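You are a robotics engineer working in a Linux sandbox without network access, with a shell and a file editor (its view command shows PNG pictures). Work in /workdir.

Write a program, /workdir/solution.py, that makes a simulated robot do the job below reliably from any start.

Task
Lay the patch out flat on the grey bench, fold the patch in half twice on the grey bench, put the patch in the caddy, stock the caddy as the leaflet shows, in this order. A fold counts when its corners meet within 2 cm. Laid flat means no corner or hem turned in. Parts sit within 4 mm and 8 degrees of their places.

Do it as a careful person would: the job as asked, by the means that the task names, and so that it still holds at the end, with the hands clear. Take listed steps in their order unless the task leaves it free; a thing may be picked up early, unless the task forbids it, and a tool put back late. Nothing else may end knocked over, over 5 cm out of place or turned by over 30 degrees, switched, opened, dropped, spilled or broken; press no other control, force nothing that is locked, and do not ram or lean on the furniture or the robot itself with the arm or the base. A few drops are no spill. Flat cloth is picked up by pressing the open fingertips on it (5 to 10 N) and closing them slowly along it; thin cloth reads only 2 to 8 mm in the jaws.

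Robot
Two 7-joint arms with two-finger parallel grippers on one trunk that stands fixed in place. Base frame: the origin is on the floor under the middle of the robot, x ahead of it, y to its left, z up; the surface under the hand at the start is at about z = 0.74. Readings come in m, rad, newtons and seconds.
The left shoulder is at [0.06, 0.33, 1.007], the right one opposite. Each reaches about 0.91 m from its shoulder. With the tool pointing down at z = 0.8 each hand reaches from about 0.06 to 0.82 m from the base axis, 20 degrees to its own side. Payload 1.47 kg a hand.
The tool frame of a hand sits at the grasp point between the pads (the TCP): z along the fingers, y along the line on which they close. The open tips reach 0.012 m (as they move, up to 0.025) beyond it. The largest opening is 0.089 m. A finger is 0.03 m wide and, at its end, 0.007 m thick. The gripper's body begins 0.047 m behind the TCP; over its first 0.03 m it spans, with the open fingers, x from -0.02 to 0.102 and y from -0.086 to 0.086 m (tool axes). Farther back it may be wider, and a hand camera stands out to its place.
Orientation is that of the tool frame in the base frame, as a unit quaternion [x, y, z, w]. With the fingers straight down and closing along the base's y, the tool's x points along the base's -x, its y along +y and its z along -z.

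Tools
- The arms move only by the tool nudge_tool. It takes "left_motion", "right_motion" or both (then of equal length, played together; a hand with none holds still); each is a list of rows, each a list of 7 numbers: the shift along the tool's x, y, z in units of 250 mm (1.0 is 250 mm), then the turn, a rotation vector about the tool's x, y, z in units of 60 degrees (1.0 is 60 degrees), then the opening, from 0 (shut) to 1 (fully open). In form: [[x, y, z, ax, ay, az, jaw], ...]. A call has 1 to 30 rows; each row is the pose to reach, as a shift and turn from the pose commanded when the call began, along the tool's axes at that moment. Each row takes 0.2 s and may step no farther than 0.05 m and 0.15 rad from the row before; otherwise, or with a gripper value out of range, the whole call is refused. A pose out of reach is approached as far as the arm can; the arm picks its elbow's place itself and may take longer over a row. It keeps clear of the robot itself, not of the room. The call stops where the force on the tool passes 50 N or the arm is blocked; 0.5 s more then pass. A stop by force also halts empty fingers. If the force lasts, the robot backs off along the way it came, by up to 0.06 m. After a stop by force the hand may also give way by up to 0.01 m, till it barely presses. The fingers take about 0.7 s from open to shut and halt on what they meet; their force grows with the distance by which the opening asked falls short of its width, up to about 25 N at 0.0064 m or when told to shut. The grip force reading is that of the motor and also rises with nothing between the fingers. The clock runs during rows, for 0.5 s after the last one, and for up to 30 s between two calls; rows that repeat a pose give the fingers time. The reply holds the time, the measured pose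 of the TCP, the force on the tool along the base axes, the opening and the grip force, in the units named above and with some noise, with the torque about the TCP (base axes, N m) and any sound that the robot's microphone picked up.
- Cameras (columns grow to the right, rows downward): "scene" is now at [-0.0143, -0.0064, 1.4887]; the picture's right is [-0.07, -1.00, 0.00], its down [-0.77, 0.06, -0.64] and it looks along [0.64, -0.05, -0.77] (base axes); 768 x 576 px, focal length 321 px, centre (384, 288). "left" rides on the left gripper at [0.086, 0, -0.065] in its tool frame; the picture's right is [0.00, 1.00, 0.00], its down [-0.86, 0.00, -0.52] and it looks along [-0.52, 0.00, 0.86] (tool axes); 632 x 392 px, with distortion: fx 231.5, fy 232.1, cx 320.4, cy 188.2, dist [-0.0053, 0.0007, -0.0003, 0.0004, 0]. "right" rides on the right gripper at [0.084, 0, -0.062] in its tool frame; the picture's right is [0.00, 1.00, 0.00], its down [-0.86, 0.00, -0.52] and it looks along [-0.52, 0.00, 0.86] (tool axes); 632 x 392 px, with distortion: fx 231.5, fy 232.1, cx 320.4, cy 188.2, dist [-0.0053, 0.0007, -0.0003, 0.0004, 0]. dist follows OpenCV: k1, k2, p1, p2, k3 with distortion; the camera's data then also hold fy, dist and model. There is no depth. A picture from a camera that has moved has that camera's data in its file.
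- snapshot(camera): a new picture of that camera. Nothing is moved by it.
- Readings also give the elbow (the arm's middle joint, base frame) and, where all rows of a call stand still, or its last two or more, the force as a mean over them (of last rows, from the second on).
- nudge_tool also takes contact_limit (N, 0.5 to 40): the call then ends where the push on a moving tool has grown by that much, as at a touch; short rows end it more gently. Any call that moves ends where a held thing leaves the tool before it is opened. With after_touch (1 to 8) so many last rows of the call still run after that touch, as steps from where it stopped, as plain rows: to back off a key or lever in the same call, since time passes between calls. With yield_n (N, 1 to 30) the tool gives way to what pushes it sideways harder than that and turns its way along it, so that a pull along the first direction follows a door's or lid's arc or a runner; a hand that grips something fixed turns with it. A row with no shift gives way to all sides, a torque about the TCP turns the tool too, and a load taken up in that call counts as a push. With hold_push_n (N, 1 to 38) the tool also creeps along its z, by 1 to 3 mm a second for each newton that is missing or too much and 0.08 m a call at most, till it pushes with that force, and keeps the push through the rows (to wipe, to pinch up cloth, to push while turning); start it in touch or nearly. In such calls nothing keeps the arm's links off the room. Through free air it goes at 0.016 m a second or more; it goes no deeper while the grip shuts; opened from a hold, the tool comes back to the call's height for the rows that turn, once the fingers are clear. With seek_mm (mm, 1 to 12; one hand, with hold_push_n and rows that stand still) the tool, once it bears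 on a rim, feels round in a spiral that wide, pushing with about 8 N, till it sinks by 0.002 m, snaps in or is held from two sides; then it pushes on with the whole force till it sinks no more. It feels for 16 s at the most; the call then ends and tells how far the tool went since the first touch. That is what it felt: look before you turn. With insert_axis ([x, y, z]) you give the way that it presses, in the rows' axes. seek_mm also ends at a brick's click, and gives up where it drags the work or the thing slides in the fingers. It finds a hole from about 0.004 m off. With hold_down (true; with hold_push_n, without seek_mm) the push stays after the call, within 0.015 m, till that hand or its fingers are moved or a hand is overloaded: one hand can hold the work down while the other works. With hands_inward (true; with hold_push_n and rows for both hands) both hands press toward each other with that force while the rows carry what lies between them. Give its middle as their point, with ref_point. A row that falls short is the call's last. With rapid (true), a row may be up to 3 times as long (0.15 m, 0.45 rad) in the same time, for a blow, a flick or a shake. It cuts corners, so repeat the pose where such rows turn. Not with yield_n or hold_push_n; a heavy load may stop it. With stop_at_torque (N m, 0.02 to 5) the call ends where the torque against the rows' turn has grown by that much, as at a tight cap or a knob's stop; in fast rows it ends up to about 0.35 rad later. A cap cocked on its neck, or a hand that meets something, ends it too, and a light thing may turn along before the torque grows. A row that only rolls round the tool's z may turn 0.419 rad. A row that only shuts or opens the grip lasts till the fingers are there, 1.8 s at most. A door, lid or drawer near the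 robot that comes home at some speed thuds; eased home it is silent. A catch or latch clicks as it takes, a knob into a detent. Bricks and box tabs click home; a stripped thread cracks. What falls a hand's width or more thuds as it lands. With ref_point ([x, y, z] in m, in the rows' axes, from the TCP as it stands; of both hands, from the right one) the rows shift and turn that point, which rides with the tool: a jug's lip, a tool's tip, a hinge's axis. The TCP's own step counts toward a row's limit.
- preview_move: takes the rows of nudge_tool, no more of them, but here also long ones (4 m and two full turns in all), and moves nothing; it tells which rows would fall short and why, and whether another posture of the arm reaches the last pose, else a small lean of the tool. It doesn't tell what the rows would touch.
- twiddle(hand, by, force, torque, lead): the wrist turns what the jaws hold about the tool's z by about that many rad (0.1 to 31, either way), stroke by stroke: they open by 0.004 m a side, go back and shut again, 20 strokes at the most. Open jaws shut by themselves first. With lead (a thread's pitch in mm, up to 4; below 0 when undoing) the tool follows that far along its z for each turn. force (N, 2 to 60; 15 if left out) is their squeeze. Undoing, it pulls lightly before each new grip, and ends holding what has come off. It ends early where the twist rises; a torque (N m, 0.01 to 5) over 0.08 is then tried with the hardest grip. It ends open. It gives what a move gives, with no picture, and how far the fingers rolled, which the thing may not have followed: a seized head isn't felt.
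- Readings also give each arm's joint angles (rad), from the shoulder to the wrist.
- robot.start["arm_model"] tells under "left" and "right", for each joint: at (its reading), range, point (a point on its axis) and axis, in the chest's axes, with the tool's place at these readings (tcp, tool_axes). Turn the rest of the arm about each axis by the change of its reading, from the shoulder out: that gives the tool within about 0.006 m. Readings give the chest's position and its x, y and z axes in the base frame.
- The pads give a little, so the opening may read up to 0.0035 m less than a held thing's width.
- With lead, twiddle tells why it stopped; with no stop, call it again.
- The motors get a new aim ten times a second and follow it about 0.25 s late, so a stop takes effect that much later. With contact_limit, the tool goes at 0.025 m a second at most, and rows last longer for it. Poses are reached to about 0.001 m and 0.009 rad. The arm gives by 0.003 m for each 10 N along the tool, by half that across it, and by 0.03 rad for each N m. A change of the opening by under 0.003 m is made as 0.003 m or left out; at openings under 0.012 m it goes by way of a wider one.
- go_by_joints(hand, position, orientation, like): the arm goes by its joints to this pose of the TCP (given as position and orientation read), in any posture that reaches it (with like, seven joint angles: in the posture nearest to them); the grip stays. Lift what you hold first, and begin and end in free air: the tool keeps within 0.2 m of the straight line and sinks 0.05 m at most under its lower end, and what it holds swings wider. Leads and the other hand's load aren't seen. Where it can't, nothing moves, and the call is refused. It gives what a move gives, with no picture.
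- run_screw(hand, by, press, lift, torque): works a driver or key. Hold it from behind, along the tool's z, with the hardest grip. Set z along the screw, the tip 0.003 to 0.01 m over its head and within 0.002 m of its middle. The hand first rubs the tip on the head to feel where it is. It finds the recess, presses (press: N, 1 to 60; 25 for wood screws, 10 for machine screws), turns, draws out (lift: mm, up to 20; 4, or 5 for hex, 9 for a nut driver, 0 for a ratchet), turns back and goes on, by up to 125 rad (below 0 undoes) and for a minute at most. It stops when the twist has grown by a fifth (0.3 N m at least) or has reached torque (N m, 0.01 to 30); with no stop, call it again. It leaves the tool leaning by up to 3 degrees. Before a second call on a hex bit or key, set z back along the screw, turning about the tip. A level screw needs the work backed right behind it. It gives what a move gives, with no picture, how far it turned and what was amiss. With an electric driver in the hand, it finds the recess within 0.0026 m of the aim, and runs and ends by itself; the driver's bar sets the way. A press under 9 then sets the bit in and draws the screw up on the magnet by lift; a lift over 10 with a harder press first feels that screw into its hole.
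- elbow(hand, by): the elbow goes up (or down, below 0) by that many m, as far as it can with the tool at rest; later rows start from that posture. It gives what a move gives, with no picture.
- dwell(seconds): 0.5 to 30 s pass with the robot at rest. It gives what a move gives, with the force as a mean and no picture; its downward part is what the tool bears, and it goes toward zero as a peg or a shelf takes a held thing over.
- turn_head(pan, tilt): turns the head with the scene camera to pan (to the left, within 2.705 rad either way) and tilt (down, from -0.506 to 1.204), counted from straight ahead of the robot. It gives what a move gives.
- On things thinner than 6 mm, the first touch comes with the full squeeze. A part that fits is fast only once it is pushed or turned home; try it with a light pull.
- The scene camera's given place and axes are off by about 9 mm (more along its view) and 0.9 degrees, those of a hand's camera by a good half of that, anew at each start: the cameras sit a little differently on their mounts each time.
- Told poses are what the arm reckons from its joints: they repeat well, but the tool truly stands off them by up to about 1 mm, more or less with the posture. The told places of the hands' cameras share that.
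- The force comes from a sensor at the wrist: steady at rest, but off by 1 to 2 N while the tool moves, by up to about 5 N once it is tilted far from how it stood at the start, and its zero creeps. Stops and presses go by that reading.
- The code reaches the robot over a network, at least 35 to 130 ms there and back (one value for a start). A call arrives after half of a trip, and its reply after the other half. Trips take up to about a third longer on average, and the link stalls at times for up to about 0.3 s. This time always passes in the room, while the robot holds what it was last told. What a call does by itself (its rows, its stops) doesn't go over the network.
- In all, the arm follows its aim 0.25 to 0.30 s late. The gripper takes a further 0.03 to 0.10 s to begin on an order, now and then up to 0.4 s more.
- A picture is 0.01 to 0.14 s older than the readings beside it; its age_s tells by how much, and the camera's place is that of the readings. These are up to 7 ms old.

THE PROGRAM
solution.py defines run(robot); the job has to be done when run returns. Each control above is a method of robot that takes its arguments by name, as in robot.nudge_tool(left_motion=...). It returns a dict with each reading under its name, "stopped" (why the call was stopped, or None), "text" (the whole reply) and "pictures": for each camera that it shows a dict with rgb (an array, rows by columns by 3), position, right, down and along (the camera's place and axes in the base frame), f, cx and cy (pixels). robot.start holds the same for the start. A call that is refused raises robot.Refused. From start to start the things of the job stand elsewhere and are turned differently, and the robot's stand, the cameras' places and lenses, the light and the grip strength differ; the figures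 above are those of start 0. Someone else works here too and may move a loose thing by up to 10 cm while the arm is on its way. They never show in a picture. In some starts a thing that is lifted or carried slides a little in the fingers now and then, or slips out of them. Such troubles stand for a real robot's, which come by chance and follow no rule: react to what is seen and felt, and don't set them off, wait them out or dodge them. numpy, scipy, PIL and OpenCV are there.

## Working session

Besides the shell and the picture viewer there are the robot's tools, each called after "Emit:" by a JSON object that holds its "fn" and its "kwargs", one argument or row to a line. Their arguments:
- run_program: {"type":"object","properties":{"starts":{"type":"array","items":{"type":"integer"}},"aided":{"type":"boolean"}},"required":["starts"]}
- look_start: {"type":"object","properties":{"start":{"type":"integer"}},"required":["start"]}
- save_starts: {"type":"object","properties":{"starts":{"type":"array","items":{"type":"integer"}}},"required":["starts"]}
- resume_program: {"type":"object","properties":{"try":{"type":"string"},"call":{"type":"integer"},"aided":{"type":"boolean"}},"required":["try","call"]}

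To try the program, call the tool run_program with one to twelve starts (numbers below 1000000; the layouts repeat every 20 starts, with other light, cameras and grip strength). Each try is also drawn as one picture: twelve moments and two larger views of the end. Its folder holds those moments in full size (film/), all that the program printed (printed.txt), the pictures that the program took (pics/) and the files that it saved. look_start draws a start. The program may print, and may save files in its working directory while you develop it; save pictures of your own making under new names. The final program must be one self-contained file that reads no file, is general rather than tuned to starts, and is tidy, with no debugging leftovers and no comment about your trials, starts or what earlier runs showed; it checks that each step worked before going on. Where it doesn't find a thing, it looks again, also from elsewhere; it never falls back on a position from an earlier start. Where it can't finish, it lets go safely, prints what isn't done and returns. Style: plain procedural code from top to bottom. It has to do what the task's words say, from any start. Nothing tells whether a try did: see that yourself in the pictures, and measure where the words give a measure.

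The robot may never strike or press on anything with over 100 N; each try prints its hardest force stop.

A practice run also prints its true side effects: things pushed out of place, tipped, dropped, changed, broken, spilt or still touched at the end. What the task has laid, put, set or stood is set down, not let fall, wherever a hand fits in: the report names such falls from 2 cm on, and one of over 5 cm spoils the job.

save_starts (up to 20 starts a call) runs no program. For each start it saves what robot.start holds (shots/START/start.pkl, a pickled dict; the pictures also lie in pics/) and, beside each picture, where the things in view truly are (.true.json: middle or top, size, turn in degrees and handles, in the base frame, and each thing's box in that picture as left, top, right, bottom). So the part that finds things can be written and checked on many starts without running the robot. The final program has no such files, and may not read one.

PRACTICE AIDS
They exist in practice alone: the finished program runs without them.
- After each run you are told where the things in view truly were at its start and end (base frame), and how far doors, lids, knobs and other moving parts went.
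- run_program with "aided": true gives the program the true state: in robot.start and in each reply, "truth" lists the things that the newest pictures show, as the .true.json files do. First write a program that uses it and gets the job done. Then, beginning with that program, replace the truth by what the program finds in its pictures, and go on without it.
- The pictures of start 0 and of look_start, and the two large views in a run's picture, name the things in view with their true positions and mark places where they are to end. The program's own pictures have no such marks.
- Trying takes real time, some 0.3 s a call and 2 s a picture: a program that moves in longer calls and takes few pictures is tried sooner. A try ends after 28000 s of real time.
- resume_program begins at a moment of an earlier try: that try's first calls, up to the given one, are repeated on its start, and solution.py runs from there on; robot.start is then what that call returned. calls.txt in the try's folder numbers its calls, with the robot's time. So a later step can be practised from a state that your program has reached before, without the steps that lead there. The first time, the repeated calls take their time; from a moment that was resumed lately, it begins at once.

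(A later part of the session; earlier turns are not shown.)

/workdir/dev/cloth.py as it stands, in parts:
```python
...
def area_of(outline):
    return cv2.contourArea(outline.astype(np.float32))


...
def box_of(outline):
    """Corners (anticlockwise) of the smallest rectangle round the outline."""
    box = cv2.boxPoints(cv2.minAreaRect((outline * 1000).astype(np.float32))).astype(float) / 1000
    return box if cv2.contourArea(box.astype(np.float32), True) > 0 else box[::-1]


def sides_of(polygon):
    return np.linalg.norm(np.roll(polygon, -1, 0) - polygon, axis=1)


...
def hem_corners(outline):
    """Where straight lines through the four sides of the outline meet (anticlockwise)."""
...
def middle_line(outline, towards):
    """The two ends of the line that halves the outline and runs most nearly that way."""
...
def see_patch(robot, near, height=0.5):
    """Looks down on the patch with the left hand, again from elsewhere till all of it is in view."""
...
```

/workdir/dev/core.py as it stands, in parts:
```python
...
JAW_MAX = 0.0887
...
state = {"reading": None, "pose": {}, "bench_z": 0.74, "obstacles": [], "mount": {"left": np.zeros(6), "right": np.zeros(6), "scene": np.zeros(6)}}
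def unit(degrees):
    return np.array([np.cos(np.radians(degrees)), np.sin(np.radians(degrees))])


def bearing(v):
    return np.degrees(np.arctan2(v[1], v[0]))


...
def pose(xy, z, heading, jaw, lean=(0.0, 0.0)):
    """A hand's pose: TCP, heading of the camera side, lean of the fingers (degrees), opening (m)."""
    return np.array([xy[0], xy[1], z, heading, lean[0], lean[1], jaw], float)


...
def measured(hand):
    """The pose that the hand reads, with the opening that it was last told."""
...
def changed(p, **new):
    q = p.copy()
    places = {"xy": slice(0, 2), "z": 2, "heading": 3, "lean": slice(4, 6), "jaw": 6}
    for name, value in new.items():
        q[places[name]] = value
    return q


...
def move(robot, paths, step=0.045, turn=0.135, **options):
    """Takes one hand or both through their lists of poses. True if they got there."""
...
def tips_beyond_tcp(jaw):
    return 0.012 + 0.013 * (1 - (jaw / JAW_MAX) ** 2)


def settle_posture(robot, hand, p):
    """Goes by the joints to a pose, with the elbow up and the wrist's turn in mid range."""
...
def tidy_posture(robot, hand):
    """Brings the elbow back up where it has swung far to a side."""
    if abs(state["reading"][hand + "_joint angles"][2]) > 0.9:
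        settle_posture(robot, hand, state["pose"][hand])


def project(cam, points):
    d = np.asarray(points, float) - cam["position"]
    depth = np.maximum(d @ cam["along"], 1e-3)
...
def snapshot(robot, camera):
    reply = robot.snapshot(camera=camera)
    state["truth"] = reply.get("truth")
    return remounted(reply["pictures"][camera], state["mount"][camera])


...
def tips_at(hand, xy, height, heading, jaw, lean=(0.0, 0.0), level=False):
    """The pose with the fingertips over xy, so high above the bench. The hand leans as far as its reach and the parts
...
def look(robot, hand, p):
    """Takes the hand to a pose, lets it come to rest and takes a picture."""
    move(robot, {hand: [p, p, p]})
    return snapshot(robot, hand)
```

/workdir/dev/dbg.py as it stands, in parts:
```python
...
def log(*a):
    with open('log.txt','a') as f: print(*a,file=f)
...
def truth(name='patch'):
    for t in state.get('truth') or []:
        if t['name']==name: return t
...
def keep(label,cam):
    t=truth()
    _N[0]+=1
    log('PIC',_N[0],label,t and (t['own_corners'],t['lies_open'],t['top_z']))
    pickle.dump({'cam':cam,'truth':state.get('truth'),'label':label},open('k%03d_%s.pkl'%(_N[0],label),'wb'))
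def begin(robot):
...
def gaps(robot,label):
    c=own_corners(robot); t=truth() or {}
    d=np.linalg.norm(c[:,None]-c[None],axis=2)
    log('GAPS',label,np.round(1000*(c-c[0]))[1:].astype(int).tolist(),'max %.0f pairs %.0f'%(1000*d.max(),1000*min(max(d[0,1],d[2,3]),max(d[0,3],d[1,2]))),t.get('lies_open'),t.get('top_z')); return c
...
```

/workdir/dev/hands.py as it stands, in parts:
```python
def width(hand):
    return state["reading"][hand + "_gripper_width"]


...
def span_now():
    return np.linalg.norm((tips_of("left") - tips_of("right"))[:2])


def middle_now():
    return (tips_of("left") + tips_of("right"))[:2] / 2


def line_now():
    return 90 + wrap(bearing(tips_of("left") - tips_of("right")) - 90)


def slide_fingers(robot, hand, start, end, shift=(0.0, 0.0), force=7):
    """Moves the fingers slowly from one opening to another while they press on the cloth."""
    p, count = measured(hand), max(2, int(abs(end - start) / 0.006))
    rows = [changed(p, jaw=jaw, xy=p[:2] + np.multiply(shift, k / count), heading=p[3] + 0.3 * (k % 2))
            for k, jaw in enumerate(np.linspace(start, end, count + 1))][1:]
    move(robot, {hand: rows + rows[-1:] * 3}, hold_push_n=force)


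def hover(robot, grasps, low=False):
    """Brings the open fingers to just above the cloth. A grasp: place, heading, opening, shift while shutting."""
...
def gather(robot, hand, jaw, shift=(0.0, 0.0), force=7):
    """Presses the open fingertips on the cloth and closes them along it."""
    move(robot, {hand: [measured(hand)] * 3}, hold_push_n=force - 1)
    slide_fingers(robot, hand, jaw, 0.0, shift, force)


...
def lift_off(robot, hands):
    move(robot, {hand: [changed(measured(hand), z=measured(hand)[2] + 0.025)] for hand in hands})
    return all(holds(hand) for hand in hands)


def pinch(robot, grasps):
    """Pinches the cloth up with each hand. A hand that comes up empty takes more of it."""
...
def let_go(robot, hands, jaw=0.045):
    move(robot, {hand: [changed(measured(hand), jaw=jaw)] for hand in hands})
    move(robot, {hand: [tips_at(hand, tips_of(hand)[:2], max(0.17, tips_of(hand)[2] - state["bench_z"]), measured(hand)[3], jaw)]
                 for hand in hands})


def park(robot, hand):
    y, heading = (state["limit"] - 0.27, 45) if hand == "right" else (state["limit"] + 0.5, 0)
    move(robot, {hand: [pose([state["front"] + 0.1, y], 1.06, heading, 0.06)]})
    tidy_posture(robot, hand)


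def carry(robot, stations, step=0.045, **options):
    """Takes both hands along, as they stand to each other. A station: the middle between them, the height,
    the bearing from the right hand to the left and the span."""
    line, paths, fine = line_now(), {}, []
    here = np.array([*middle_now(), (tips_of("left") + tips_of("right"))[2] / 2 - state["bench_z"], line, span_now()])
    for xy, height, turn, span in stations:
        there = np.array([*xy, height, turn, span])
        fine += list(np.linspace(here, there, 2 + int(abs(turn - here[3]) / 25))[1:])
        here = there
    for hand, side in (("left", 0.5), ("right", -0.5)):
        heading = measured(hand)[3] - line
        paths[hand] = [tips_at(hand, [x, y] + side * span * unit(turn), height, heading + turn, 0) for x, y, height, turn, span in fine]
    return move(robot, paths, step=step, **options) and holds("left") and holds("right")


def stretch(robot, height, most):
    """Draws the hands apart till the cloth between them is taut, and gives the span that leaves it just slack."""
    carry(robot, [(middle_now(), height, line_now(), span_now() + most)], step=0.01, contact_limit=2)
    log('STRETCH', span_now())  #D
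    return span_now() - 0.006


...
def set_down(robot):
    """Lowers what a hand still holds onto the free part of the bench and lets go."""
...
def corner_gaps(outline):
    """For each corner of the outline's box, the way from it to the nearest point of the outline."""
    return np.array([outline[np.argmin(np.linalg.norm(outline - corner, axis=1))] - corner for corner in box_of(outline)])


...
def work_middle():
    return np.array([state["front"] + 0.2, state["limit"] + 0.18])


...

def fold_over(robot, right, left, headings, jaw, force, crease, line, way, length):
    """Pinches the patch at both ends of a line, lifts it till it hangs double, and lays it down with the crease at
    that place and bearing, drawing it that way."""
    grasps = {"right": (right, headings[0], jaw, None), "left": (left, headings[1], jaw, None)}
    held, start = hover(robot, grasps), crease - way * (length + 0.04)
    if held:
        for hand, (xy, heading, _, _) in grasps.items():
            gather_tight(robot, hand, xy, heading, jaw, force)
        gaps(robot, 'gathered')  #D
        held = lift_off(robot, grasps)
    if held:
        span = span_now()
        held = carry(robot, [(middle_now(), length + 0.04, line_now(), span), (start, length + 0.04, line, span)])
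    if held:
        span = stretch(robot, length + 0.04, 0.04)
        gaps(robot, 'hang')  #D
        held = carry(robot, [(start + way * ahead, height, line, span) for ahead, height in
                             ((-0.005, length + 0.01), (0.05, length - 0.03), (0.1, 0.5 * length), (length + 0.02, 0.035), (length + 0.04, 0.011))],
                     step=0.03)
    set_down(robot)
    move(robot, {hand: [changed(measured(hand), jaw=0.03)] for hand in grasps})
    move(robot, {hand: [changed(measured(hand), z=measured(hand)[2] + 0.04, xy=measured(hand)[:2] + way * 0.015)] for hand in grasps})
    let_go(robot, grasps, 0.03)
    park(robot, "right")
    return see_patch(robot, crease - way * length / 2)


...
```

View /tmp/m.png

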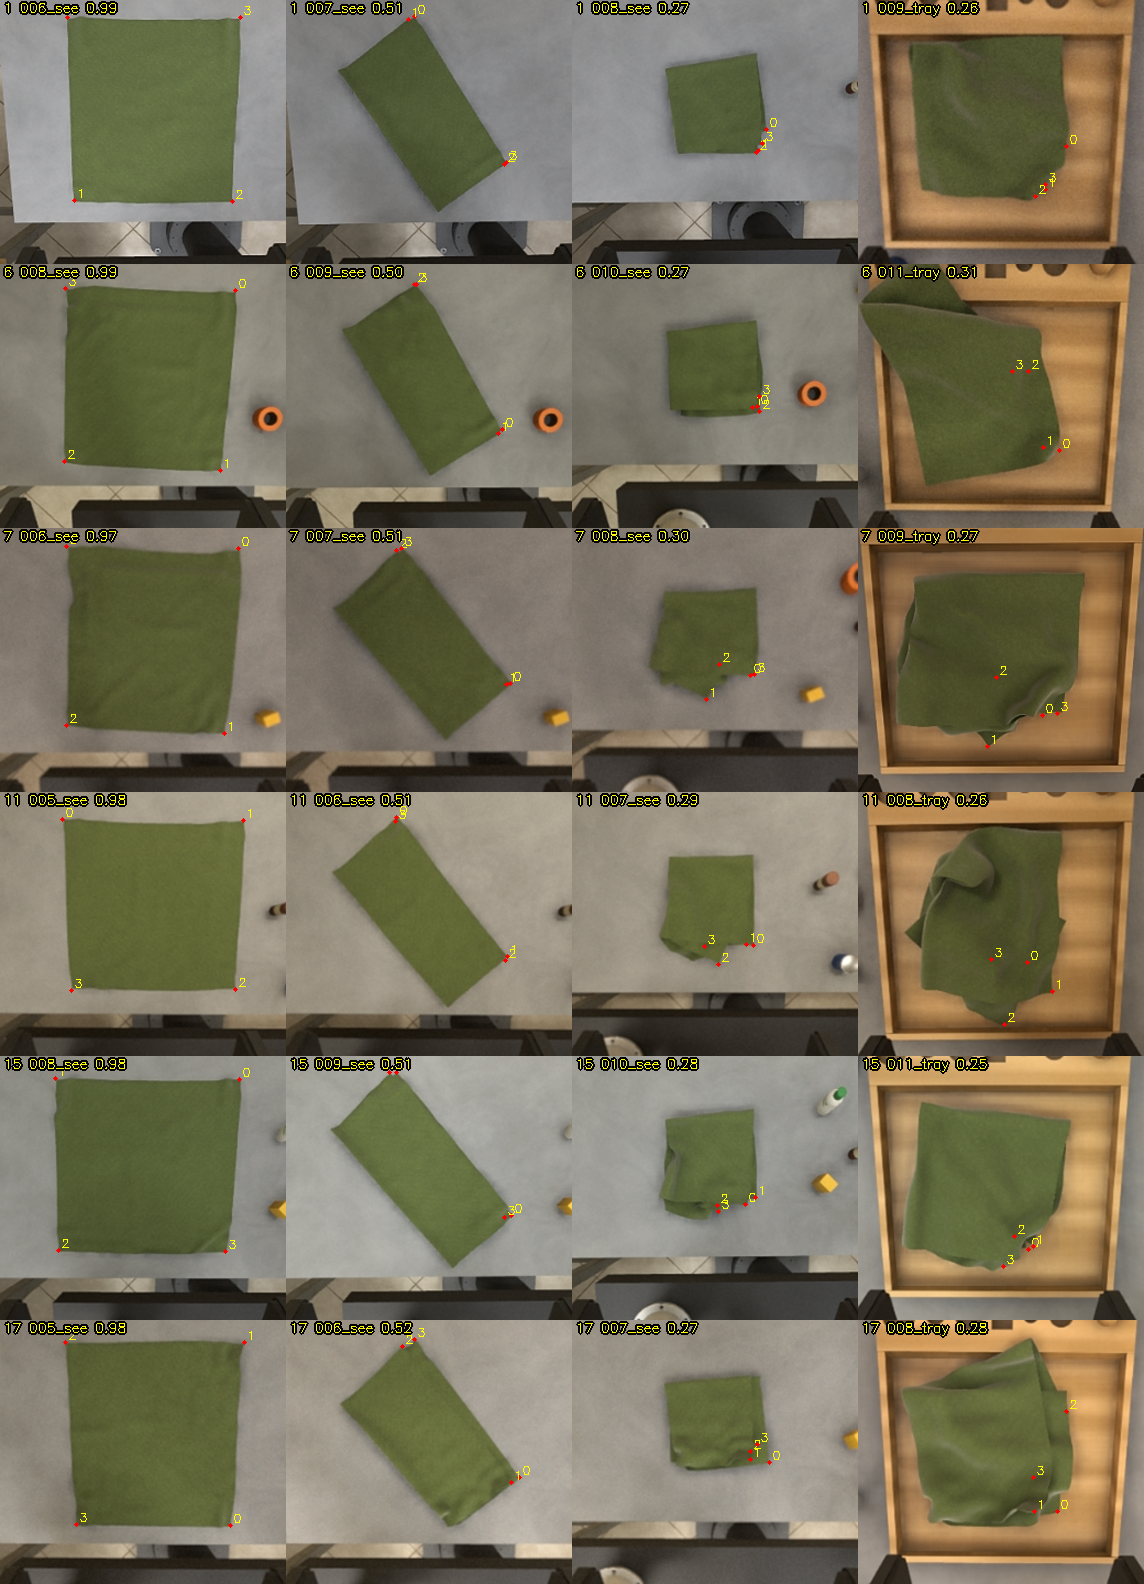

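```bash
cd /workdir
python3 - <<'E'
import re
s=open('/workdir/dev/core.py').read()
s=s.replace('''    if abs(state["reading"][hand + "_joint angles"][2]) > 0.9:
        settle_posture(robot, hand, state["pose"][hand])
''','''    if abs(state["reading"][hand + "_joint angles"][2]) > 0.9:
        try:
            settle_posture(robot, hand, state["pose"][hand])
        except robot.Refused:
            pass
''')
open('/workdir/dev/core.py','w').write(s)
s=open('/workdir/dev/hands.py').read()
open('/workdir/dev/hands_030.py','w').write(s)
s=s.replace('''def carry(robot, stations, step=0.045, **options):''','''def carry(robot, stations, step=0.045, lean=(0.0, 0.0), **options):''')
s=s.replace('''height, heading + turn, 0) for x, y, height, turn, span in fine]''','''height, heading + turn, 0, lean) for x, y, height, turn, span in fine]''')
s=s[:s.index('def fold_over(')]
open('/workdir/dev/hands.py','w').write(s)
E
cat > dev/folds.py <<'E'
def drop_crease(robot, hands, jaw):
    """Lets go of a crease and tips it forward as the fingers leave."""
    move(robot, {hand: [changed(measured(hand), jaw=jaw)] for hand in hands})
    move(robot, {hand: [changed(measured(hand), z=measured(hand)[2] + 0.03, xy=measured(hand)[:2] + [0.03, 0]),
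                        changed(measured(hand), z=measured(hand)[2] + 0.07, xy=measured(hand)[:2] + [0.04, 0])] for hand in hands})
    let_go(robot, hands, jaw)


def first_fold(robot, outline):
    """Pinches the patch at both ends of its middle line, lifts it till it hangs double, lowers it before the bench
    and draws it on over the front edge, which keeps both halves taut."""
    right, left = middle_line(outline, 90)
    line, front = bearing(left - right), state["front"]
    log('FOLD1', right.round(4), left.round(4), truth()['own_corners'])  #D
    inward, jaw = 0.012 * unit(line), 0.038
    grasps = {"right": (right + inward + [P['b1'], 0], line, jaw, np.zeros(2)), "left": (left - inward + [P['b1'], 0], line, jaw, np.zeros(2))}
    held = pinch(robot, grasps)
    log('GATHER', width('right'), width('left'))  #D
    if held:
        span = span_now()
        y = state["limit"] + 0.04 + span / 2
        held = carry(robot, [(middle_now(), 0.2, line_now(), span), ([front + 0.05, y], 0.2, 90, span)])
    if held:
        span = stretch(robot, 0.2, 0.04)
        gaps(robot, 'hang')  #D
        held = (carry(robot, [([front - 0.035, y], 0.2, 90, span), ([front - 0.035, y], 0.04, 90, span), ([front + 0.02, y], 0.02, 90, span)], lean=(-20, 0), step=0.035)
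                and carry(robot, [([front + 0.2, y], 0.011, 90, span)], step=0.03))
        gaps(robot, 'drawn')  #D
    set_down(robot)
    drop_crease(robot, grasps, 0.03)
    park(robot, "right")
    return see_patch(robot, [front + 0.14, state["limit"] + 0.2])


def second_fold(robot, outline):
    near, far = middle_line(outline, 0)
    line, front, y = bearing(far - near), state["front"], state["limit"] + 0.12
    xy = (near + far) / 2 + P['b2'] * unit(line)
    log('FOLD2', xy.round(4), line, truth()['own_corners'])  #D
    held = hover(robot, {"left": (xy, line, P['jaw2'], None)})
    gather(robot, "left", P['jaw2'], force=P['f2'])
    log('GATHER', width('left'), state['reading']['left_grip_force'])  #D
    keep('pinch', snapshot(robot, 'left'))  #D
    lift_off(robot, ["left"])
    log('GATHER', width('left'), state['reading']['left_grip_force'])  #D
    move(robot, {"left": [tips_at("left", xy, 0.17, line, 0), tips_at("left", [front + 0.05, y], 0.17, 90, 0)]})
    gaps(robot, 'hang')  #D
    keep('hang', snapshot(robot, 'scene'))  #D
    move(robot, {"left": [tips_at("left", [front + ahead, y], height, 90, 0, (-30, 0)) for ahead, height in
                          ((-0.04, 0.17), (-0.04, 0.04), (0.02, 0.025), (0.17, 0.015))]}, step=0.03)
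    gaps(robot, 'drawn')  #D
    keep('drawn', snapshot(robot, 'scene'))  #D
    drop_crease(robot, ["left"], 0.03)
    return see_patch(robot, [front + 0.13, y])


def put_in_caddy(robot, outline, tray):
    corners, jaw = hem_corners(outline), P['jaw3']
    k = np.argmin(corners @ unit(45))
    inward = unit(bearing(corners[k - 2] - corners[k]))
    xy, heading = corners[k] + inward * P['deep'], bearing(inward) + 90 + P['turn3']
    hover(robot, {"right": (xy, heading, jaw, None)})
    gather(robot, "right", jaw, force=P['f3'])
    log('GATHER', width('right'), state['reading']['right_grip_force'])  #D
    gaps(robot, 'gathered')  #D
    lift_off(robot, ["right"])
    end = tray + xy - corners.mean(0)
    move(robot, {"right": [tips_at("right", xy, 0.22, heading, 0), tips_at("right", end + P['trail'] * inward, 0.22, heading, 0)]})
    gaps(robot, 'carried')  #D
    keep('carried', snapshot(robot, 'scene'))  #D
    move(robot, {"right": [tips_at("right", end + P['trail'] * inward, 0.006 + P['trail'] + 0.03, heading, 0), tips_at("right", end, 0.03, heading, 0), tips_at("right", end, 0.014, heading, 0, level=True)]}, step=0.025)
    gaps(robot, 'down')  #D
    move(robot, {"right": [measured("right")] * 3}, hold_push_n=4)
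    slide_fingers(robot, "right", 0.0, jaw, force=5)
    let_go(robot, ["right"], jaw)
    return True
E
cat > dev/exp19.py <<'E'
def shape(label,o):
    log(label,'box',np.round(sides_of(box_of(o)),3),'area %.4f'%area_of(o),'hems',np.round(sides_of(hem_corners(o)),3),'gaps',np.round(np.linalg.norm(corner_gaps(o),axis=1),3))
P=dict(b1=0.002,b2=0.0,jaw2=0.088,f2=9,jaw3=0.07,f3=9,deep=0.113,turn3=0,trail=0.0)
def run(robot):
    begin(robot); state['reading']=robot.dwell(seconds=0.5)
    state.update(front=.22,limit=.08,held_x=0); state['mount']['left']=np.array([0.7,-1.2,8.2,3.6,3.4,2.7])/1000
    snapshot(robot,'scene'); b=truth('grey bench')['top']; tray=np.array([b[0]-.182,b[1]-.33])
    o=see_patch(robot,work_middle())
    o=first_fold(robot,o); gaps(robot,'fold1'); shape('STRIP',o)
    log('STAGE strip',state['reading']['clock'])
    o=second_fold(robot,o); gaps(robot,'fold2'); shape('SQUARE',o)
    log('STAGE square',state['reading']['clock'])
    park(robot,'left')
    put_in_caddy(robot,o,tray)
    keep('tray',look(robot,'right',pose(tray-[0.06,0],0.95,0,JAW_MAX,(22,0)))); gaps(robot,'tray')
E
cat > dev/mk.sh <<'E'
#!/bin/bash
cd /workdir; cat dev/core.py dev/calib.py dev/cloth.py dev/hands.py dev/folds.py dev/dbg.py dev/$1.py > solution.py; echo "$2" >> solution.py
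E
cat > dev/g.sh <<'E'
#!/bin/bash
# g.sh run [starts]
r=$1; shift
for d in $( [ $# -gt 0 ] && for s in "$@"; do echo /workdir/runs/${r}_start$s; done || ls -d /workdir/runs/${r}_*); do echo "== $d"; grep -h 'GAPS\|GATHER\|FOLD\|STRIP\|SQUARE\|STAGE\|stopped\|reach' $d/log.txt | cut -c1-200; grep -A3 -h Traceback $d/printed.txt; done
E
chmod +x dev/g.sh; dev/mk.sh exp19 ""; python3 -c "import solution"
```

```text
(no output)
```

Emit:
{"fn": "resume_program", "kwargs": {
  "try": "runs/010_start7",
  "call": 77,
  "aided": true
}}

```text
start 7: the program ran to its end; ended at 250 s after 63 calls; force stops 0; side effects: none; picture: runs/031_start7/film.png
truly, at the start (base frame, m): patch middle [0.401, 0.213, 0.762], its own corners [[0.393, 0.223, 0.741], [0.321, 0.15, 0.772], [0.363, 0.206, 0.804], [0.527, 0.302, 0.742]], 23% lying open; grey bench top [0.575, -0.05, 0.74], turned -90.0 degrees; caddy top [0.393, -0.38, 0.746], turned -90.0 degrees; eyelet tin middle [0.521, -0.182, 0.76], turned 57.0 degrees; needle case middle [0.413, -0.069, 0.771], turned -149.0 degrees; twine spool middle [0.338, -0.131, 0.768], turned 158.0 degrees; beeswax block middle [0.289, 0.02, 0.761], turned 22.0 degrees; pole splint middle [0.343, -0.209, 0.773], turned -75.0 degrees; seam sealer bottle middle [0.46, -0.141, 0.775], turned 117.0 degrees; patch tape roll middle [0.49, -0.049, 0.755], turned -45.0 degrees; caddy middle [0.425, -0.38, 0.762], turned -90.0 degrees; leaflet middle [0.778, -0.34, 0.873], turned -86.0 degrees
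truly, at the end (base frame, m): patch middle [0.4, -0.374, 0.758], its own corners [[0.313, -0.402, 0.747], [0.368, -0.396, 0.747], [0.322, -0.446, 0.747], [0.338, -0.451, 0.747]], 21% lying open; grey bench top [0.575, -0.05, 0.74], turned -90.0 degrees; caddy top [0.393, -0.38, 0.746], turned -90.0 degrees; eyelet tin middle [0.521, -0.182, 0.76], turned 57.0 degrees; needle case middle [0.413, -0.069, 0.771], turned -149.0 degrees; twine spool middle [0.338, -0.131, 0.768], turned 158.0 degrees; beeswax block middle [0.289, 0.02, 0.761], turned 22.0 degrees; pole splint middle [0.343, -0.209, 0.773], turned -75.0 degrees; seam sealer bottle middle [0.46, -0.141, 0.775], turned 117.0 degrees; patch tape roll middle [0.49, -0.049, 0.755], turned -45.0 degrees; caddy middle [0.425, -0.38, 0.762], turned -90.0 degrees
```

```bash
cd /workdir; dev/g.sh 031; python3 dev/km.py /tmp/m.png 3 0.9 crop=100,0,540,392 runs/031_*/k*.pkl
```

```text
== /workdir/runs/031_start7
FOLD1 [0.4539 0.1077] [0.4572 0.4153] [[0.62, 0.107, 0.741], [0.29, 0.107, 0.746], [0.292, 0.423, 0.741], [0.622, 0.412, 0.741]]
GATHER 0.0024 0.0024
 170.4 (  514) stopped in row 3 (left hand): the force on the tool changed by as much as was asked; the commanded pose now lies on the row's line, as far along as the tool got l [0.274, 0.4131, 0.9663
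GAPS hang [[-6, -3, 3], [-6, 312, 1], [-4, 302, 2]] max 315 pairs 10 0.07 0.956
GAPS drawn [[2, 1, 3], [1, 319, 0], [3, 317, -1]] max 319 pairs 4 0.49 0.765
GAPS fold1 [[2, 1, 3], [1, 319, 0], [3, 317, -1]] max 319 pairs 4 0.51 0.749
STRIP box [0.168 0.317 0.168 0.317] area 0.0511 hems [0.161 0.311 0.165 0.315] gaps [0.005 0.004 0.005 0.007]
STAGE strip 187.0
FOLD2 [0.3514 0.2631] -1.1469990112995572 [[0.27, 0.104, 0.742], [0.272, 0.105, 0.745], [0.271, 0.423, 0.742], [0.273, 0.421, 0.741]]
GATHER 0.004 28.1
GATHER 0.004 27.8
GAPS hang [[17, -9, 11], [-12, -26, 17], [-6, -33, 28]] max 44 pairs 22 0.07 0.942
GAPS drawn [[15, -16, 0], [18, -30, 1], [29, -36, 0]] max 46 pairs 22 0.23 0.787
GAPS fold2 [[15, -16, 0], [18, -30, 2], [29, -36, 0]] max 46 pairs 22 0.26 0.766
SQUARE box [0.165 0.183 0.165 0.183] area 0.0255 hems [0.158 0.164 0.141 0.184] gaps [0.02  0.005 0.022 0.028]
STAGE square 215.0
GATHER 0.0056 19.8
GAPS gathered [[12, -13, -2], [14, -18, 12], [22, -33, -2]] max 40 pairs 22 0.18 0.776
GAPS carried [[18, -10, -16], [5, -26, 10], [26, -42, 3]] max 49 pairs 27 0.11 0.987
GAPS down [[45, 4, 0], [11, -29, 15], [28, -46, 1]] max 54 pairs 45 0.15 0.785
GAPS tray [[55, 6, 0], [9, -44, 0], [25, -49, 0]] max 68 pairs 55 0.21 0.782
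```

View /tmp/m.png

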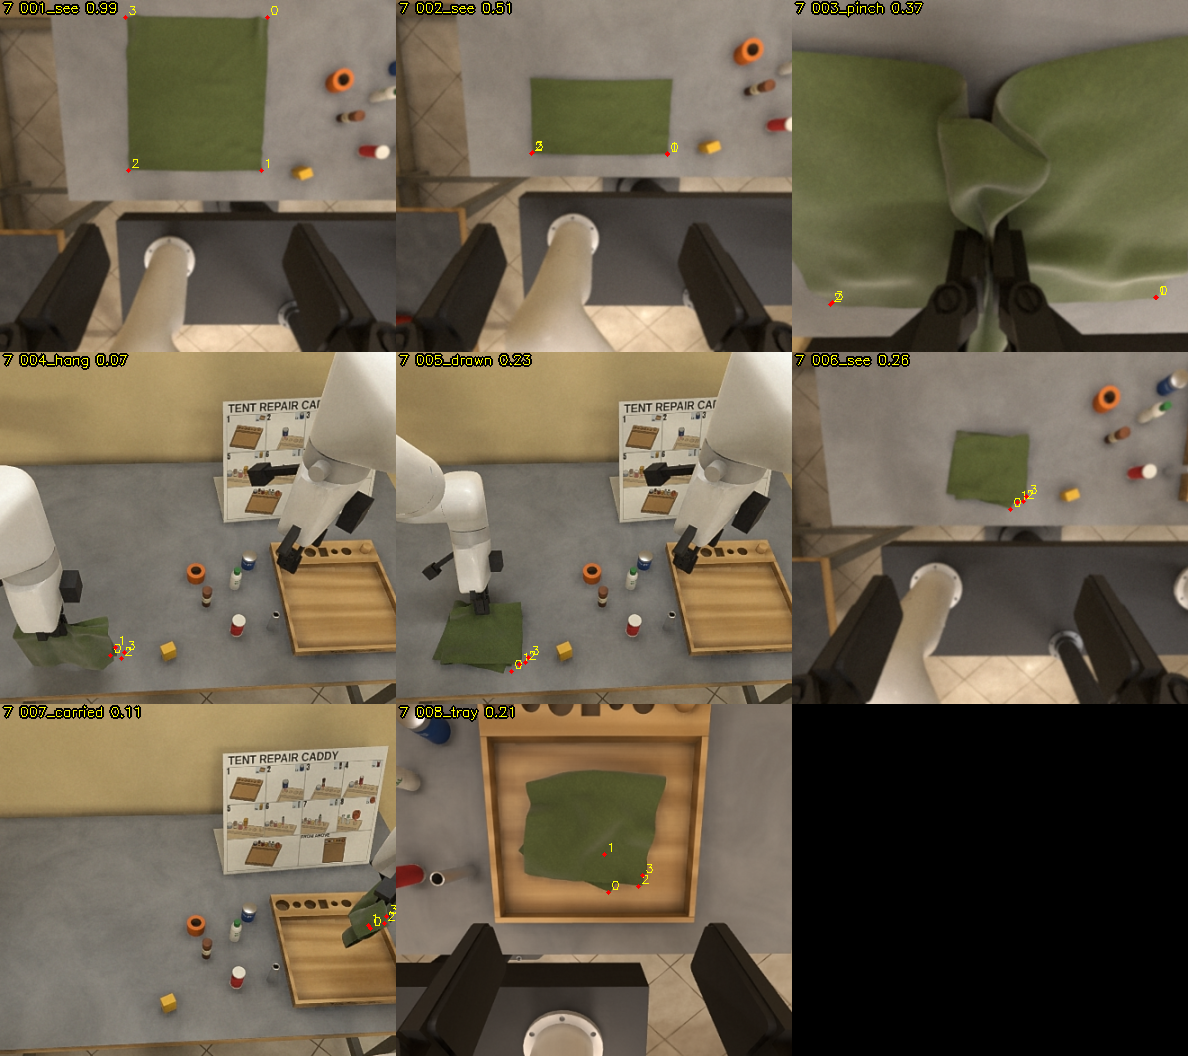

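```bash
cd /workdir; cut -c1-230 runs/031_start7/log.txt | sed -n 1,48p; sed -n 75,110p runs/031_start7/calls.txt | cut -c1-100
```

```text
 150.6 (  441)  l [0.3148, 0.26, 1.1473] [0.0, 22.0, 0.0] F[0.2, 0.2, -0.1] w0.0888 g0.1 q[0.9, -1.0, -0.2, 2.4, -0.4, 1.5, 0.7]
PIC 1 see ([[0.62, 0.107, 0.741], [0.29, 0.107, 0.746], [0.292, 0.423, 0.741], [0.622, 0.412, 0.741]], 0.99, 0.75)
FOLD1 [0.4539 0.1077] [0.4572 0.4153] [[0.62, 0.107, 0.741], [0.29, 0.107, 0.746], [0.292, 0.423, 0.741], [0.622, 0.412, 0.741]]
 155.9 (  451)  r [0.4553, 0.1202, 0.8437] [89.0, -0.0, 0.0] F[-0.1, 0.3, -0.1] w0.0376 g0.1 q[0.4, 0.6, 0.5, 1.6, -0.4, 1.0, -0.5] l [0.4587, 0.4016, 0.8421] [89.0, 0.0, 0.0] F[0.2, 0.2, 0.1] w0.0376 g0.0 q[0.6, -0.0, -0.8, 2.5, 
 158.2 (  456)  r [0.4555, 0.1203, 0.7707] [90.0, -0.0, 0.0] F[0.0, 0.5, 0.0] w0.0376 g0.0 q[0.5, 0.7, 0.5, 1.7, -0.4, 0.8, -0.5] l [0.459, 0.4053, 0.7704] [90.0, 0.0, 0.0] F[0.1, 0.1, 0.0] w0.0376 g0.1 q[0.6, 0.2, -0.7, 2.5, 0.4,
 159.4 (  460)  r [0.4561, 0.1211, 0.7659] [90.0, -0.0, 0.0] F[-0.9, -0.4, 4.8] w0.0381 g0.1 q[0.5, 0.8, 0.5, 1.7, -0.4, 0.8, -0.5]
 161.9 (  471)  r [0.4566, 0.1219, 0.7661] [90.0, 0.0, 0.0] F[-0.9, 0.1, 7.2] w0.0024 g27.7 q[0.5, 0.8, 0.5, 1.7, -0.4, 0.8, -0.5]
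 163.1 (  477)  l [0.4592, 0.4047, 0.7656] [89.0, 0.0, -0.0] F[-0.6, 0.1, 4.1] w0.0381 g0.3 q[0.6, 0.3, -0.7, 2.5, 0.4, 0.5, 1.1]
 165.6 (  487)  l [0.4602, 0.4048, 0.766] [89.0, 0.0, 0.0] F[0.1, 0.1, 6.4] w0.0024 g27.7 q[0.6, 0.3, -0.7, 2.5, 0.4, 0.5, 1.1]
 166.4 (  492)  r [0.4553, 0.1187, 0.7849] [90.0, 0.0, -0.0] F[-0.5, -0.2, -0.3] w0.0024 g27.4 q[0.4, 0.7, 0.5, 1.7, -0.4, 0.9, -0.5] l [0.4588, 0.4049, 0.7877] [89.0, 0.0, 0.0] F[0.7, 0.3, 0.4] w0.0024 g27.8 q[0.6, 0.2, -0.8, 2.5
GATHER 0.0024 0.0024
 169.2 (  507)  l [0.2745, 0.4082, 0.9671] [90.0, -10.0, -3.0] F[0.3, 0.0, 0.0] w0.0024 g27.4 q[0.4, -0.9, -0.6, 2.6, -0.4, 1.5, 1.7] r [0.2712, 0.1217, 0.9666] [90.0, -0.0, -0.0] F[-0.1, 0.2, 0.2] w0.0024 g28.4 q[0.5, 0.1, 0.7, 1
 170.4 (  514) stopped in row 3 (left hand): the force on the tool changed by as much as was asked; the commanded pose now lies on the row's line, as far along as the tool got l [0.274, 0.4131, 0.9663] [90.0, -9.0, -4.0] F[0.5, -1
STRETCH 0.29498425149655677
GAPS hang [[-6, -3, 3], [-6, 312, 1], [-4, 302, 2]] max 315 pairs 10 0.07 0.956
 173.2 (  533)  l [0.2505, 0.4083, 0.786] [90.0, -20.0, -0.0] F[-0.1, 0.3, -0.1] w0.0024 g27.3 q[0.5, -0.4, -0.9, 2.9, -0.5, 0.9, 1.6] r [0.2484, 0.118, 0.7845] [90.0, -20.0, -0.0] F[-0.3, 0.5, -0.4] w0.0024 g28.0 q[0.5, 0.5, 0.6,
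 176.0 (  546)  l [0.42, 0.4077, 0.7764] [90.0, 0.0, 0.0] F[0.3, 0.0, 0.0] w0.0024 g27.8 q[0.7, 0.1, -0.9, 2.6, 0.2, 0.5, 1.2] r [0.4194, 0.1184, 0.7761] [91.0, 0.0, 0.0] F[-0.2, 0.4, 0.1] w0.0024 g28.0 q[0.6, 0.6, 0.4, 1.8, -0.3,
GAPS drawn [[2, 1, 3], [1, 319, 0], [3, 317, -1]] max 319 pairs 4 0.49 0.765
 177.2 (  551)  r [0.4194, 0.1184, 0.776] [91.0, 0.0, 0.0] F[-0.2, -0.1, 0.1] w0.0304 g0.0 q[0.6, 0.6, 0.4, 1.8, -0.3, 0.8, -0.5] l [0.4201, 0.4077, 0.7764] [90.0, 0.0, 0.0] F[0.1, 0.1, -0.1] w0.0304 g0.1 q[0.7, 0.1, -0.9, 2.6, 0.
 178.4 (  554)  r [0.4597, 0.1177, 0.8466] [91.0, 0.0, 0.0] F[-0.1, 0.2, -0.1] w0.0304 g0.1 q[0.5, 0.6, 0.4, 1.6, -0.3, 1.0, -0.6] l [0.46, 0.4079, 0.847] [91.0, 0.0, 0.0] F[0.6, 0.6, 0.1] w0.0304 g0.0 q[0.7, -0.0, -0.9, 2.4, -0.0
 179.2 (  555)  r [0.4595, 0.1177, 0.8461] [91.0, 0.0, 0.0] F[-0.1, 0.2, 0.1] w0.0304 g0.0 q[0.5, 0.6, 0.4, 1.6, -0.3, 1.0, -0.6] l [0.4601, 0.4079, 0.8469] [90.0, 0.0, 0.0] F[0.0, 0.5, 0.2] w0.0304 g0.1 q[0.7, -0.0, -0.9, 2.4, -0
 180.5 (  556)  r [0.4594, 0.1182, 0.9337] [91.0, 0.0, 0.0] F[0.0, 0.2, 0.3] w0.0304 g0.0 q[0.5, 0.5, 0.4, 1.5, -0.2, 1.2, -0.6] l [0.4602, 0.4081, 0.934] [90.0, 0.0, -0.0] F[0.1, 0.4, -0.2] w0.0304 g0.1 q[0.8, -0.3, -0.9, 2.3, -0
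 182.9 (  558)  r [0.3202, -0.1904, 1.0602] [45.0, -0.0, -0.0] F[0.1, 0.0, -0.2] w0.0605 g0.0 q[0.2, -0.6, 0.2, 2.3, 0.1, 1.4, -0.4]
 187.0 (  562)  l [0.2552, 0.2798, 1.1468] [0.0, 22.0, 0.0] F[0.2, 0.1, 0.2] w0.0888 g0.1 q[1.0, -1.2, -0.1, 2.4, -0.4, 1.7, 0.8]
PIC 2 see ([[0.27, 0.104, 0.742], [0.272, 0.105, 0.745], [0.271, 0.423, 0.742], [0.273, 0.421, 0.741]], 0.51, 0.749)
GAPS fold1 [[2, 1, 3], [1, 319, 0], [3, 317, -1]] max 319 pairs 4 0.51 0.749
STRIP box [0.168 0.317 0.168 0.317] area 0.0511 hems [0.161 0.311 0.165 0.315] gaps [0.005 0.004 0.005 0.007]
STAGE strip 187.0
FOLD2 [0.3514 0.2631] -1.1469990112995572 [[0.27, 0.104, 0.742], [0.272, 0.105, 0.745], [0.271, 0.423, 0.742], [0.273, 0.421, 0.741]]
 189.9 (  566)  l [0.3512, 0.2637, 0.8324] [-1.0, -0.0, 0.0] F[0.2, 0.2, 0.0] w0.0888 g0.0 q[1.1, -0.6, -1.0, 2.8, -0.7, 0.8, 0.7]
 191.6 (  568)  l [0.3521, 0.2623, 0.7602] [-1.0, 0.0, 0.0] F[0.5, 0.1, 0.4] w0.0888 g0.1 q[1.5, -0.2, -1.4, 2.8, -0.6, 0.4, 0.6]
 192.8 (  572)  l [0.3532, 0.2618, 0.7539] [-1.0, 0.0, 0.0] F[-1.5, 0.6, 10.5] w0.0893 g1.4 q[1.6, -0.2, -1.5, 2.8, -0.5, 0.4, 0.6]
 196.8 (  591)  l [0.3541, 0.2618, 0.7669] [-1.0, 0.0, -0.0] F[-0.2, -0.5, 10.1] w0.004 g28.1 q[1.4, -0.2, -1.3, 2.8, -0.6, 0.4, 0.6]
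GATHER 0.004 28.1
PIC 3 pinch ([[0.278, 0.141, 0.742], [0.28, 0.143, 0.743], [0.276, 0.38, 0.742], [0.277, 0.379, 0.741]], 0.37, 0.779)
 197.8 (  597)  l [0.3515, 0.2622, 0.7879] [-1.0, -0.0, -0.0] F[0.1, 0.0, -0.2] w0.004 g27.8 q[1.3, -0.4, -1.2, 2.8, -0.6, 0.6, 0.7]
GATHER 0.004 27.8
 201.9 (  617)  l [0.2714, 0.1985, 0.936] [90.0, -5.0, 3.0] F[0.1, -0.1, -0.1] w0.004 g28.0 q[0.8, -0.7, -0.2, 2.7, -0.2, 1.2, 2.3]
GAPS hang [[17, -9, 11], [-12, -26, 17], [-6, -33, 28]] max 44 pairs 22 0.07 0.942
PIC 4 hang ([[0.277, 0.154, 0.771], [0.291, 0.144, 0.782], [0.263, 0.127, 0.788], [0.269, 0.12, 0.8]], 0.07, 0.942)
 206.3 (  645)  l [0.4021, 0.2003, 0.78] [90.0, -30.0, -0.0] F[0.2, 0.2, -0.3] w0.004 g27.9 q[0.8, 0.4, -0.5, 2.1, 0.4, 1.2, 1.6]
GAPS drawn [[15, -16, 0], [18, -30, 1], [29, -36, 0]] max 46 pairs 22 0.23 0.787
PIC 5 drawn ([[0.254, 0.148, 0.741], [0.269, 0.132, 0.741], [0.272, 0.118, 0.742], [0.283, 0.112, 0.741]], 0.23, 0.787)
 207.6 (  652)  l [0.4021, 0.2003, 0.78] [90.0, -30.0, -0.0] F[0.2, 0.1, 0.2] w0.0301 g0.0 q[0.8, 0.4, -0.5, 2.1, 0.4, 1.2, 1.6]
 208.6 (  654)  l [0.4427, 0.1995, 0.8503] [90.0, -30.0, -0.0] F[0.3, 0.5, 0.3] w0.0301 g0.0 q[0.8, 0.4, -0.6, 1.9, 0.3, 1.4, 1.6]
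 209.5 (  655)  l [0.4417, 0.1997, 0.8498] [90.0, -30.0, -0.0] F[0.6, 0.2, -0.1] w0.0301 g0.1 q[0.8, 0.4, -0.6, 1.9, 0.3, 1.4, 1.6]
 210.9 (  657)  l [0.4302, 0.1992, 0.9334] [90.0, -0.0, 0.0] F[0.2, 0.1, 0.0] w0.0301 g0.2 q[0.9, -0.2, -0.5, 2.4, -0.2, 1.0, 2.0]
 215.0 (  660)  l [0.2441, 0.2002, 1.1465] [0.0, 22.0, -0.0] F[0.2, 0.0, 0.2] w0.0883 g0.0 q[1.2, -1.1, -0.1, 2.4, -0.4, 1.7, 1.1]
75 142.0 s nudge_tool
76 145.1 s nudge_tool
77 147.9 s nudge_tool
78 149.0 s dwell
79 149.1 s snapshot
80 150.6 s nudge_tool
81 150.7 s snapshot
82 155.9 s nudge_tool
83 158.2 s nudge_tool
84 159.4 s nudge_tool
85 161.9 s nudge_tool
86 163.1 s nudge_tool
87 165.6 s nudge_tool
88 166.4 s nudge_tool
89 169.2 s nudge_tool
90 170.4 s nudge_tool
91 170.5 s snapshot
92 173.2 s nudge_tool
93 176.0 s nudge_tool
94 176.1 s snapshot
95 177.2 s nudge_tool
96 178.4 s nudge_tool
97 179.2 s nudge_tool
98 180.5 s nudge_tool
99 182.9 s nudge_tool
100 187.0 s nudge_tool
101 187.1 s snapshot
102 187.3 s snapshot
103 189.9 s nudge_tool
104 191.6 s nudge_tool
105 192.8 s nudge_tool
106 196.8 s nudge_tool
107 196.9 s snapshot
108 197.8 s nudge_tool
109 201.9 s nudge_tool
110 201.9 s snapshot
```

```bash
cd /workdir; python3 - <<'E'
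s=open('/workdir/dev/core.py').read()
s=s.replace("    return 0.012 + 0.013 * (1 - (jaw / JAW_MAX) ** 2)","    return np.sqrt(0.0547 ** 2 - (jaw / 2 - 0.0085) ** 2) - 0.0295")
open('/workdir/dev/core.py','w').write(s)
s=open('/workdir/dev/folds.py').read()
a=s.index('def second_fold'); b=s.index('def put_in_caddy')
s=s[:a]+'''def slide_patch(robot, xy, heading, stations):
    """Presses the left hand's open fingertips on the patch and slides it over the bench. A station: place and heading."""
    hover(robot, {"left": (xy, heading, JAW_MAX, None)})
    move(robot, {"left": [measured("left")] * 3}, hold_push_n=3)
    move(robot, {"left": [changed(measured("left"), xy=place, heading=turn) for place, turn in stations]}, step=0.015, turn=0.1, hold_push_n=3)
    let_go(robot, ["left"], JAW_MAX)


def gather_together(robot, hands, jaw, force):
    """Presses the open fingertips of both hands on the cloth and closes them along it at one time."""
    for hand in hands:
        move(robot, {hand: [measured(hand)] * 4}, hold_push_n=force)
    jaws = list(np.linspace(jaw, 0, 1 + int(jaw / 0.004))[1:]) + [0.0] * 3
    move(robot, {hand: [changed(measured(hand), jaw=w, z=measured(hand)[2] + tips_beyond_tcp(w) - tips_beyond_tcp(jaw)) for w in jaws] for hand in hands})


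def second_fold(robot, outline):
    front, limit = state["front"], state["limit"]
    near, far = middle_line(outline, 0)
    line = bearing(far - near)
    slide_patch(robot, (near + far) / 2, line, [([front + 0.19, limit + 0.19], 0), ([front + 0.19, limit + 0.19], 90), ([front + 0.19, limit + 0.12], 90)])
    outline = see_patch(robot, [front + 0.19, limit + 0.12])
    gaps(robot, 'turned'); shape('STRIP', outline)  #D
    return fold_two(robot, outline)


def fold_two(robot, outline):
    front, limit = state["front"], state["limit"]
    right, left = middle_line(outline, 90)
    line, jaw = bearing(left - right), P['jaw2']
    log('FOLD2', right.round(4), left.round(4), truth()['own_corners'])  #D
    grasps = {"right": (right + P['in_r'] * unit(line) + [P['b2'], 0], line - 180, jaw, None), "left": (left - P['in_l'] * unit(line) + [P['b2'], 0], line, jaw, None)}
    held = hover(robot, grasps)
    gather_together(robot, grasps, jaw, P['f2'])
    log('GATHER', width('right'), width('left'))  #D
    gaps(robot, 'gathered')  #D
    keep('pinch', snapshot(robot, 'left')); keep('pinch', snapshot(robot, 'right'))  #D
    held = lift_off(robot, grasps)
    span = span_now()
    y = limit + 0.04 + span / 2
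    held = carry(robot, [(middle_now(), 0.18, line_now(), span), ([front + 0.05, y], 0.18, 90, span)])
    span = stretch(robot, 0.18, 0.04)
    gaps(robot, 'hang')  #D
    keep('hang', snapshot(robot, 'scene'))  #D
    carry(robot, [([front - 0.035, y], 0.18, 90, span), ([front - 0.035, y], 0.04, 90, span), ([front + 0.02, y], 0.025, 90, span), ([front + 0.17, y], 0.015, 90, span)], lean=(-25, 0), step=0.03)
    gaps(robot, 'drawn')  #D
    drop_crease(robot, grasps, 0.03)
    park(robot, "right")
    return see_patch(robot, [front + 0.13, y])


'''+s[b:]
open('/workdir/dev/folds.py','w').write(s)
E
cat > dev/exp19.py <<'E'
def shape(label,o):
    log(label,'box',np.round(sides_of(box_of(o)),3),'area %.4f'%area_of(o),'hems',np.round(sides_of(hem_corners(o)),3),'gaps',np.round(np.linalg.norm(corner_gaps(o),axis=1),3))
P=dict(b1=0.002,b2=0.002,jaw2=0.088,f2=7,in_r=0.013,in_l=0.01,jaw3=0.07,f3=9,deep=0.113,turn3=0,trail=0.0,first=0,last=2)
def run(robot):
    begin(robot); state['reading']=robot.dwell(seconds=0.5)
    state.update(front=.22,limit=.08,held_x=0); state['mount']['left']=np.array([0.7,-1.2,8.2,3.6,3.4,2.7])/1000
    snapshot(robot,'scene'); b=truth('grey bench')['top']; tray=np.array([b[0]-.182,b[1]-.33])
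    o=see_patch(robot,truth()['centre'][:2])
    if P['first']<1:
        o=first_fold(robot,o); gaps(robot,'fold1'); shape('STRIP',o)
        log('STAGE strip',state['reading']['clock'])
    if P['first']<2:
        o=(second_fold if P['first']<1.5 else fold_two)(robot,o); gaps(robot,'fold2'); shape('SQUARE',o)
        log('STAGE square',state['reading']['clock'])
    if P['last']<3: return
    park(robot,'left')
    put_in_caddy(robot,o,tray)
    keep('tray',look(robot,'right',pose(tray-[0.06,0],0.95,0,JAW_MAX,(22,0)))); gaps(robot,'tray')
E
dev/mk.sh exp19 ""; python3 -c "import solution"
```

```text
(no output)
```

Emit:
{"fn": "resume_program", "kwargs": {
  "try": "runs/010_start7",
  "call": 77,
  "aided": true
}}

```text
start 7: the program ran to its end; ended at 260 s after 58 calls; force stops 0; side effects: none; picture: runs/032_start7/film.png
truly, at the start (base frame, m): patch middle [0.401, 0.213, 0.762], its own corners [[0.393, 0.223, 0.741], [0.321, 0.15, 0.772], [0.363, 0.206, 0.804], [0.527, 0.302, 0.742]], 23% lying open; grey bench top [0.575, -0.05, 0.74], turned -90.0 degrees; caddy top [0.393, -0.38, 0.746], turned -90.0 degrees; eyelet tin middle [0.521, -0.182, 0.76], turned 57.0 degrees; needle case middle [0.413, -0.069, 0.771], turned -149.0 degrees; twine spool middle [0.338, -0.131, 0.768], turned 158.0 degrees; beeswax block middle [0.289, 0.02, 0.761], turned 22.0 degrees; pole splint middle [0.343, -0.209, 0.773], turned -75.0 degrees; seam sealer bottle middle [0.46, -0.141, 0.775], turned 117.0 degrees; patch tape roll middle [0.49, -0.049, 0.755], turned -45.0 degrees; caddy middle [0.425, -0.38, 0.762], turned -90.0 degrees; leaflet middle [0.778, -0.34, 0.873], turned -86.0 degrees
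truly, at the end (base frame, m): patch middle [0.335, 0.207, 0.747], its own corners [[0.203, 0.211, 0.74], [0.263, 0.123, 0.741], [0.276, 0.107, 0.741], [0.238, 0.217, 0.75]], 31% lying open; grey bench top [0.575, -0.05, 0.74], turned -90.0 degrees; caddy top [0.393, -0.38, 0.746], turned -90.0 degrees; eyelet tin middle [0.521, -0.182, 0.76], turned 57.0 degrees; needle case middle [0.413, -0.069, 0.771], turned -149.0 degrees; twine spool middle [0.338, -0.131, 0.768], turned 158.0 degrees; beeswax block middle [0.289, 0.02, 0.761], turned 22.0 degrees; pole splint middle [0.343, -0.209, 0.773], turned -75.0 degrees; seam sealer bottle middle [0.46, -0.141, 0.775], turned 117.0 degrees; patch tape roll middle [0.49, -0.049, 0.755], turned -45.0 degrees; caddy middle [0.425, -0.38, 0.762], turned -90.0 degrees
```

```bash
cd /workdir; dev/g.sh 032; python3 dev/km.py /tmp/m.png 3 0.9 crop=100,0,540,392 $(ls runs/032_*/k*.pkl | tail -6)
```

```text
== /workdir/runs/032_start7
FOLD1 [0.4543 0.108 ] [0.4578 0.4151] [[0.62, 0.107, 0.741], [0.29, 0.107, 0.746], [0.292, 0.423, 0.741], [0.622, 0.412, 0.741]]
GATHER 0.0024 0.0024
 169.6 (  101) stopped in row 3 (right hand): the force on the tool changed by as much as was asked; the commanded pose now lies on the row's line, as far along as the tool got l [0.2739, 0.4092, 0.96
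GAPS hang [[-6, -3, 3], [-5, 313, 3], [-3, 303, 4]] max 316 pairs 10 0.06 0.955
GAPS drawn [[2, 0, 4], [0, 318, 0], [2, 316, -1]] max 318 pairs 4 0.49 0.765
GAPS fold1 [[2, 0, 3], [0, 318, 0], [2, 316, -1]] max 318 pairs 4 0.5 0.749
STRIP box [0.17  0.316 0.17  0.316] area 0.0513 hems [0.163 0.311 0.166 0.314] gaps [0.007 0.004 0.004 0.007]
STAGE strip 187.6
GAPS turned [[-1, 2, 3], [-318, 13, 0], [-317, 15, -1]] max 318 pairs 4 0.51 0.749
STRIP box [0.316 0.168 0.316 0.168] area 0.0507 hems [0.314 0.162 0.31  0.162] gaps [0.007 0.007 0.005 0.007]
FOLD2 [0.4092 0.0854] [0.4178 0.2477] [[0.57, 0.081, 0.742], [0.569, 0.083, 0.745], [0.252, 0.094, 0.742], [0.253, 0.096, 0.741]]
GATHER 0.0099 0.0045
GAPS gathered [[-1, 1, 3], [-243, 11, 0], [-241, 12, -1]] max 243 pairs 3 0.39 0.775
 238.5 (  409) stopped in row 2 (right hand): the force on the tool changed by as much as was asked; the commanded pose now lies on the row's line, as far along as the tool got l [0.2739, 0.2614, 0.94
GAPS hang [[-6, -75, 50], [-24, -91, 63], [-10, -12, 31]] max 113 pairs 35 0.08 0.949
GAPS drawn [[60, -88, 2], [73, -104, 2], [34, 5, 11]] max 127 pairs 36 0.28 0.787
GAPS fold2 [[60, -88, 1], [73, -104, 1], [35, 6, 10]] max 127 pairs 37 0.31 0.769
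SQUARE box [0.216 0.189 0.216 0.189] area 0.0296 hems [0.223 0.171 0.171 0.17 ] gaps [0.063 0.005 0.032 0.055]
STAGE square 260.0
```

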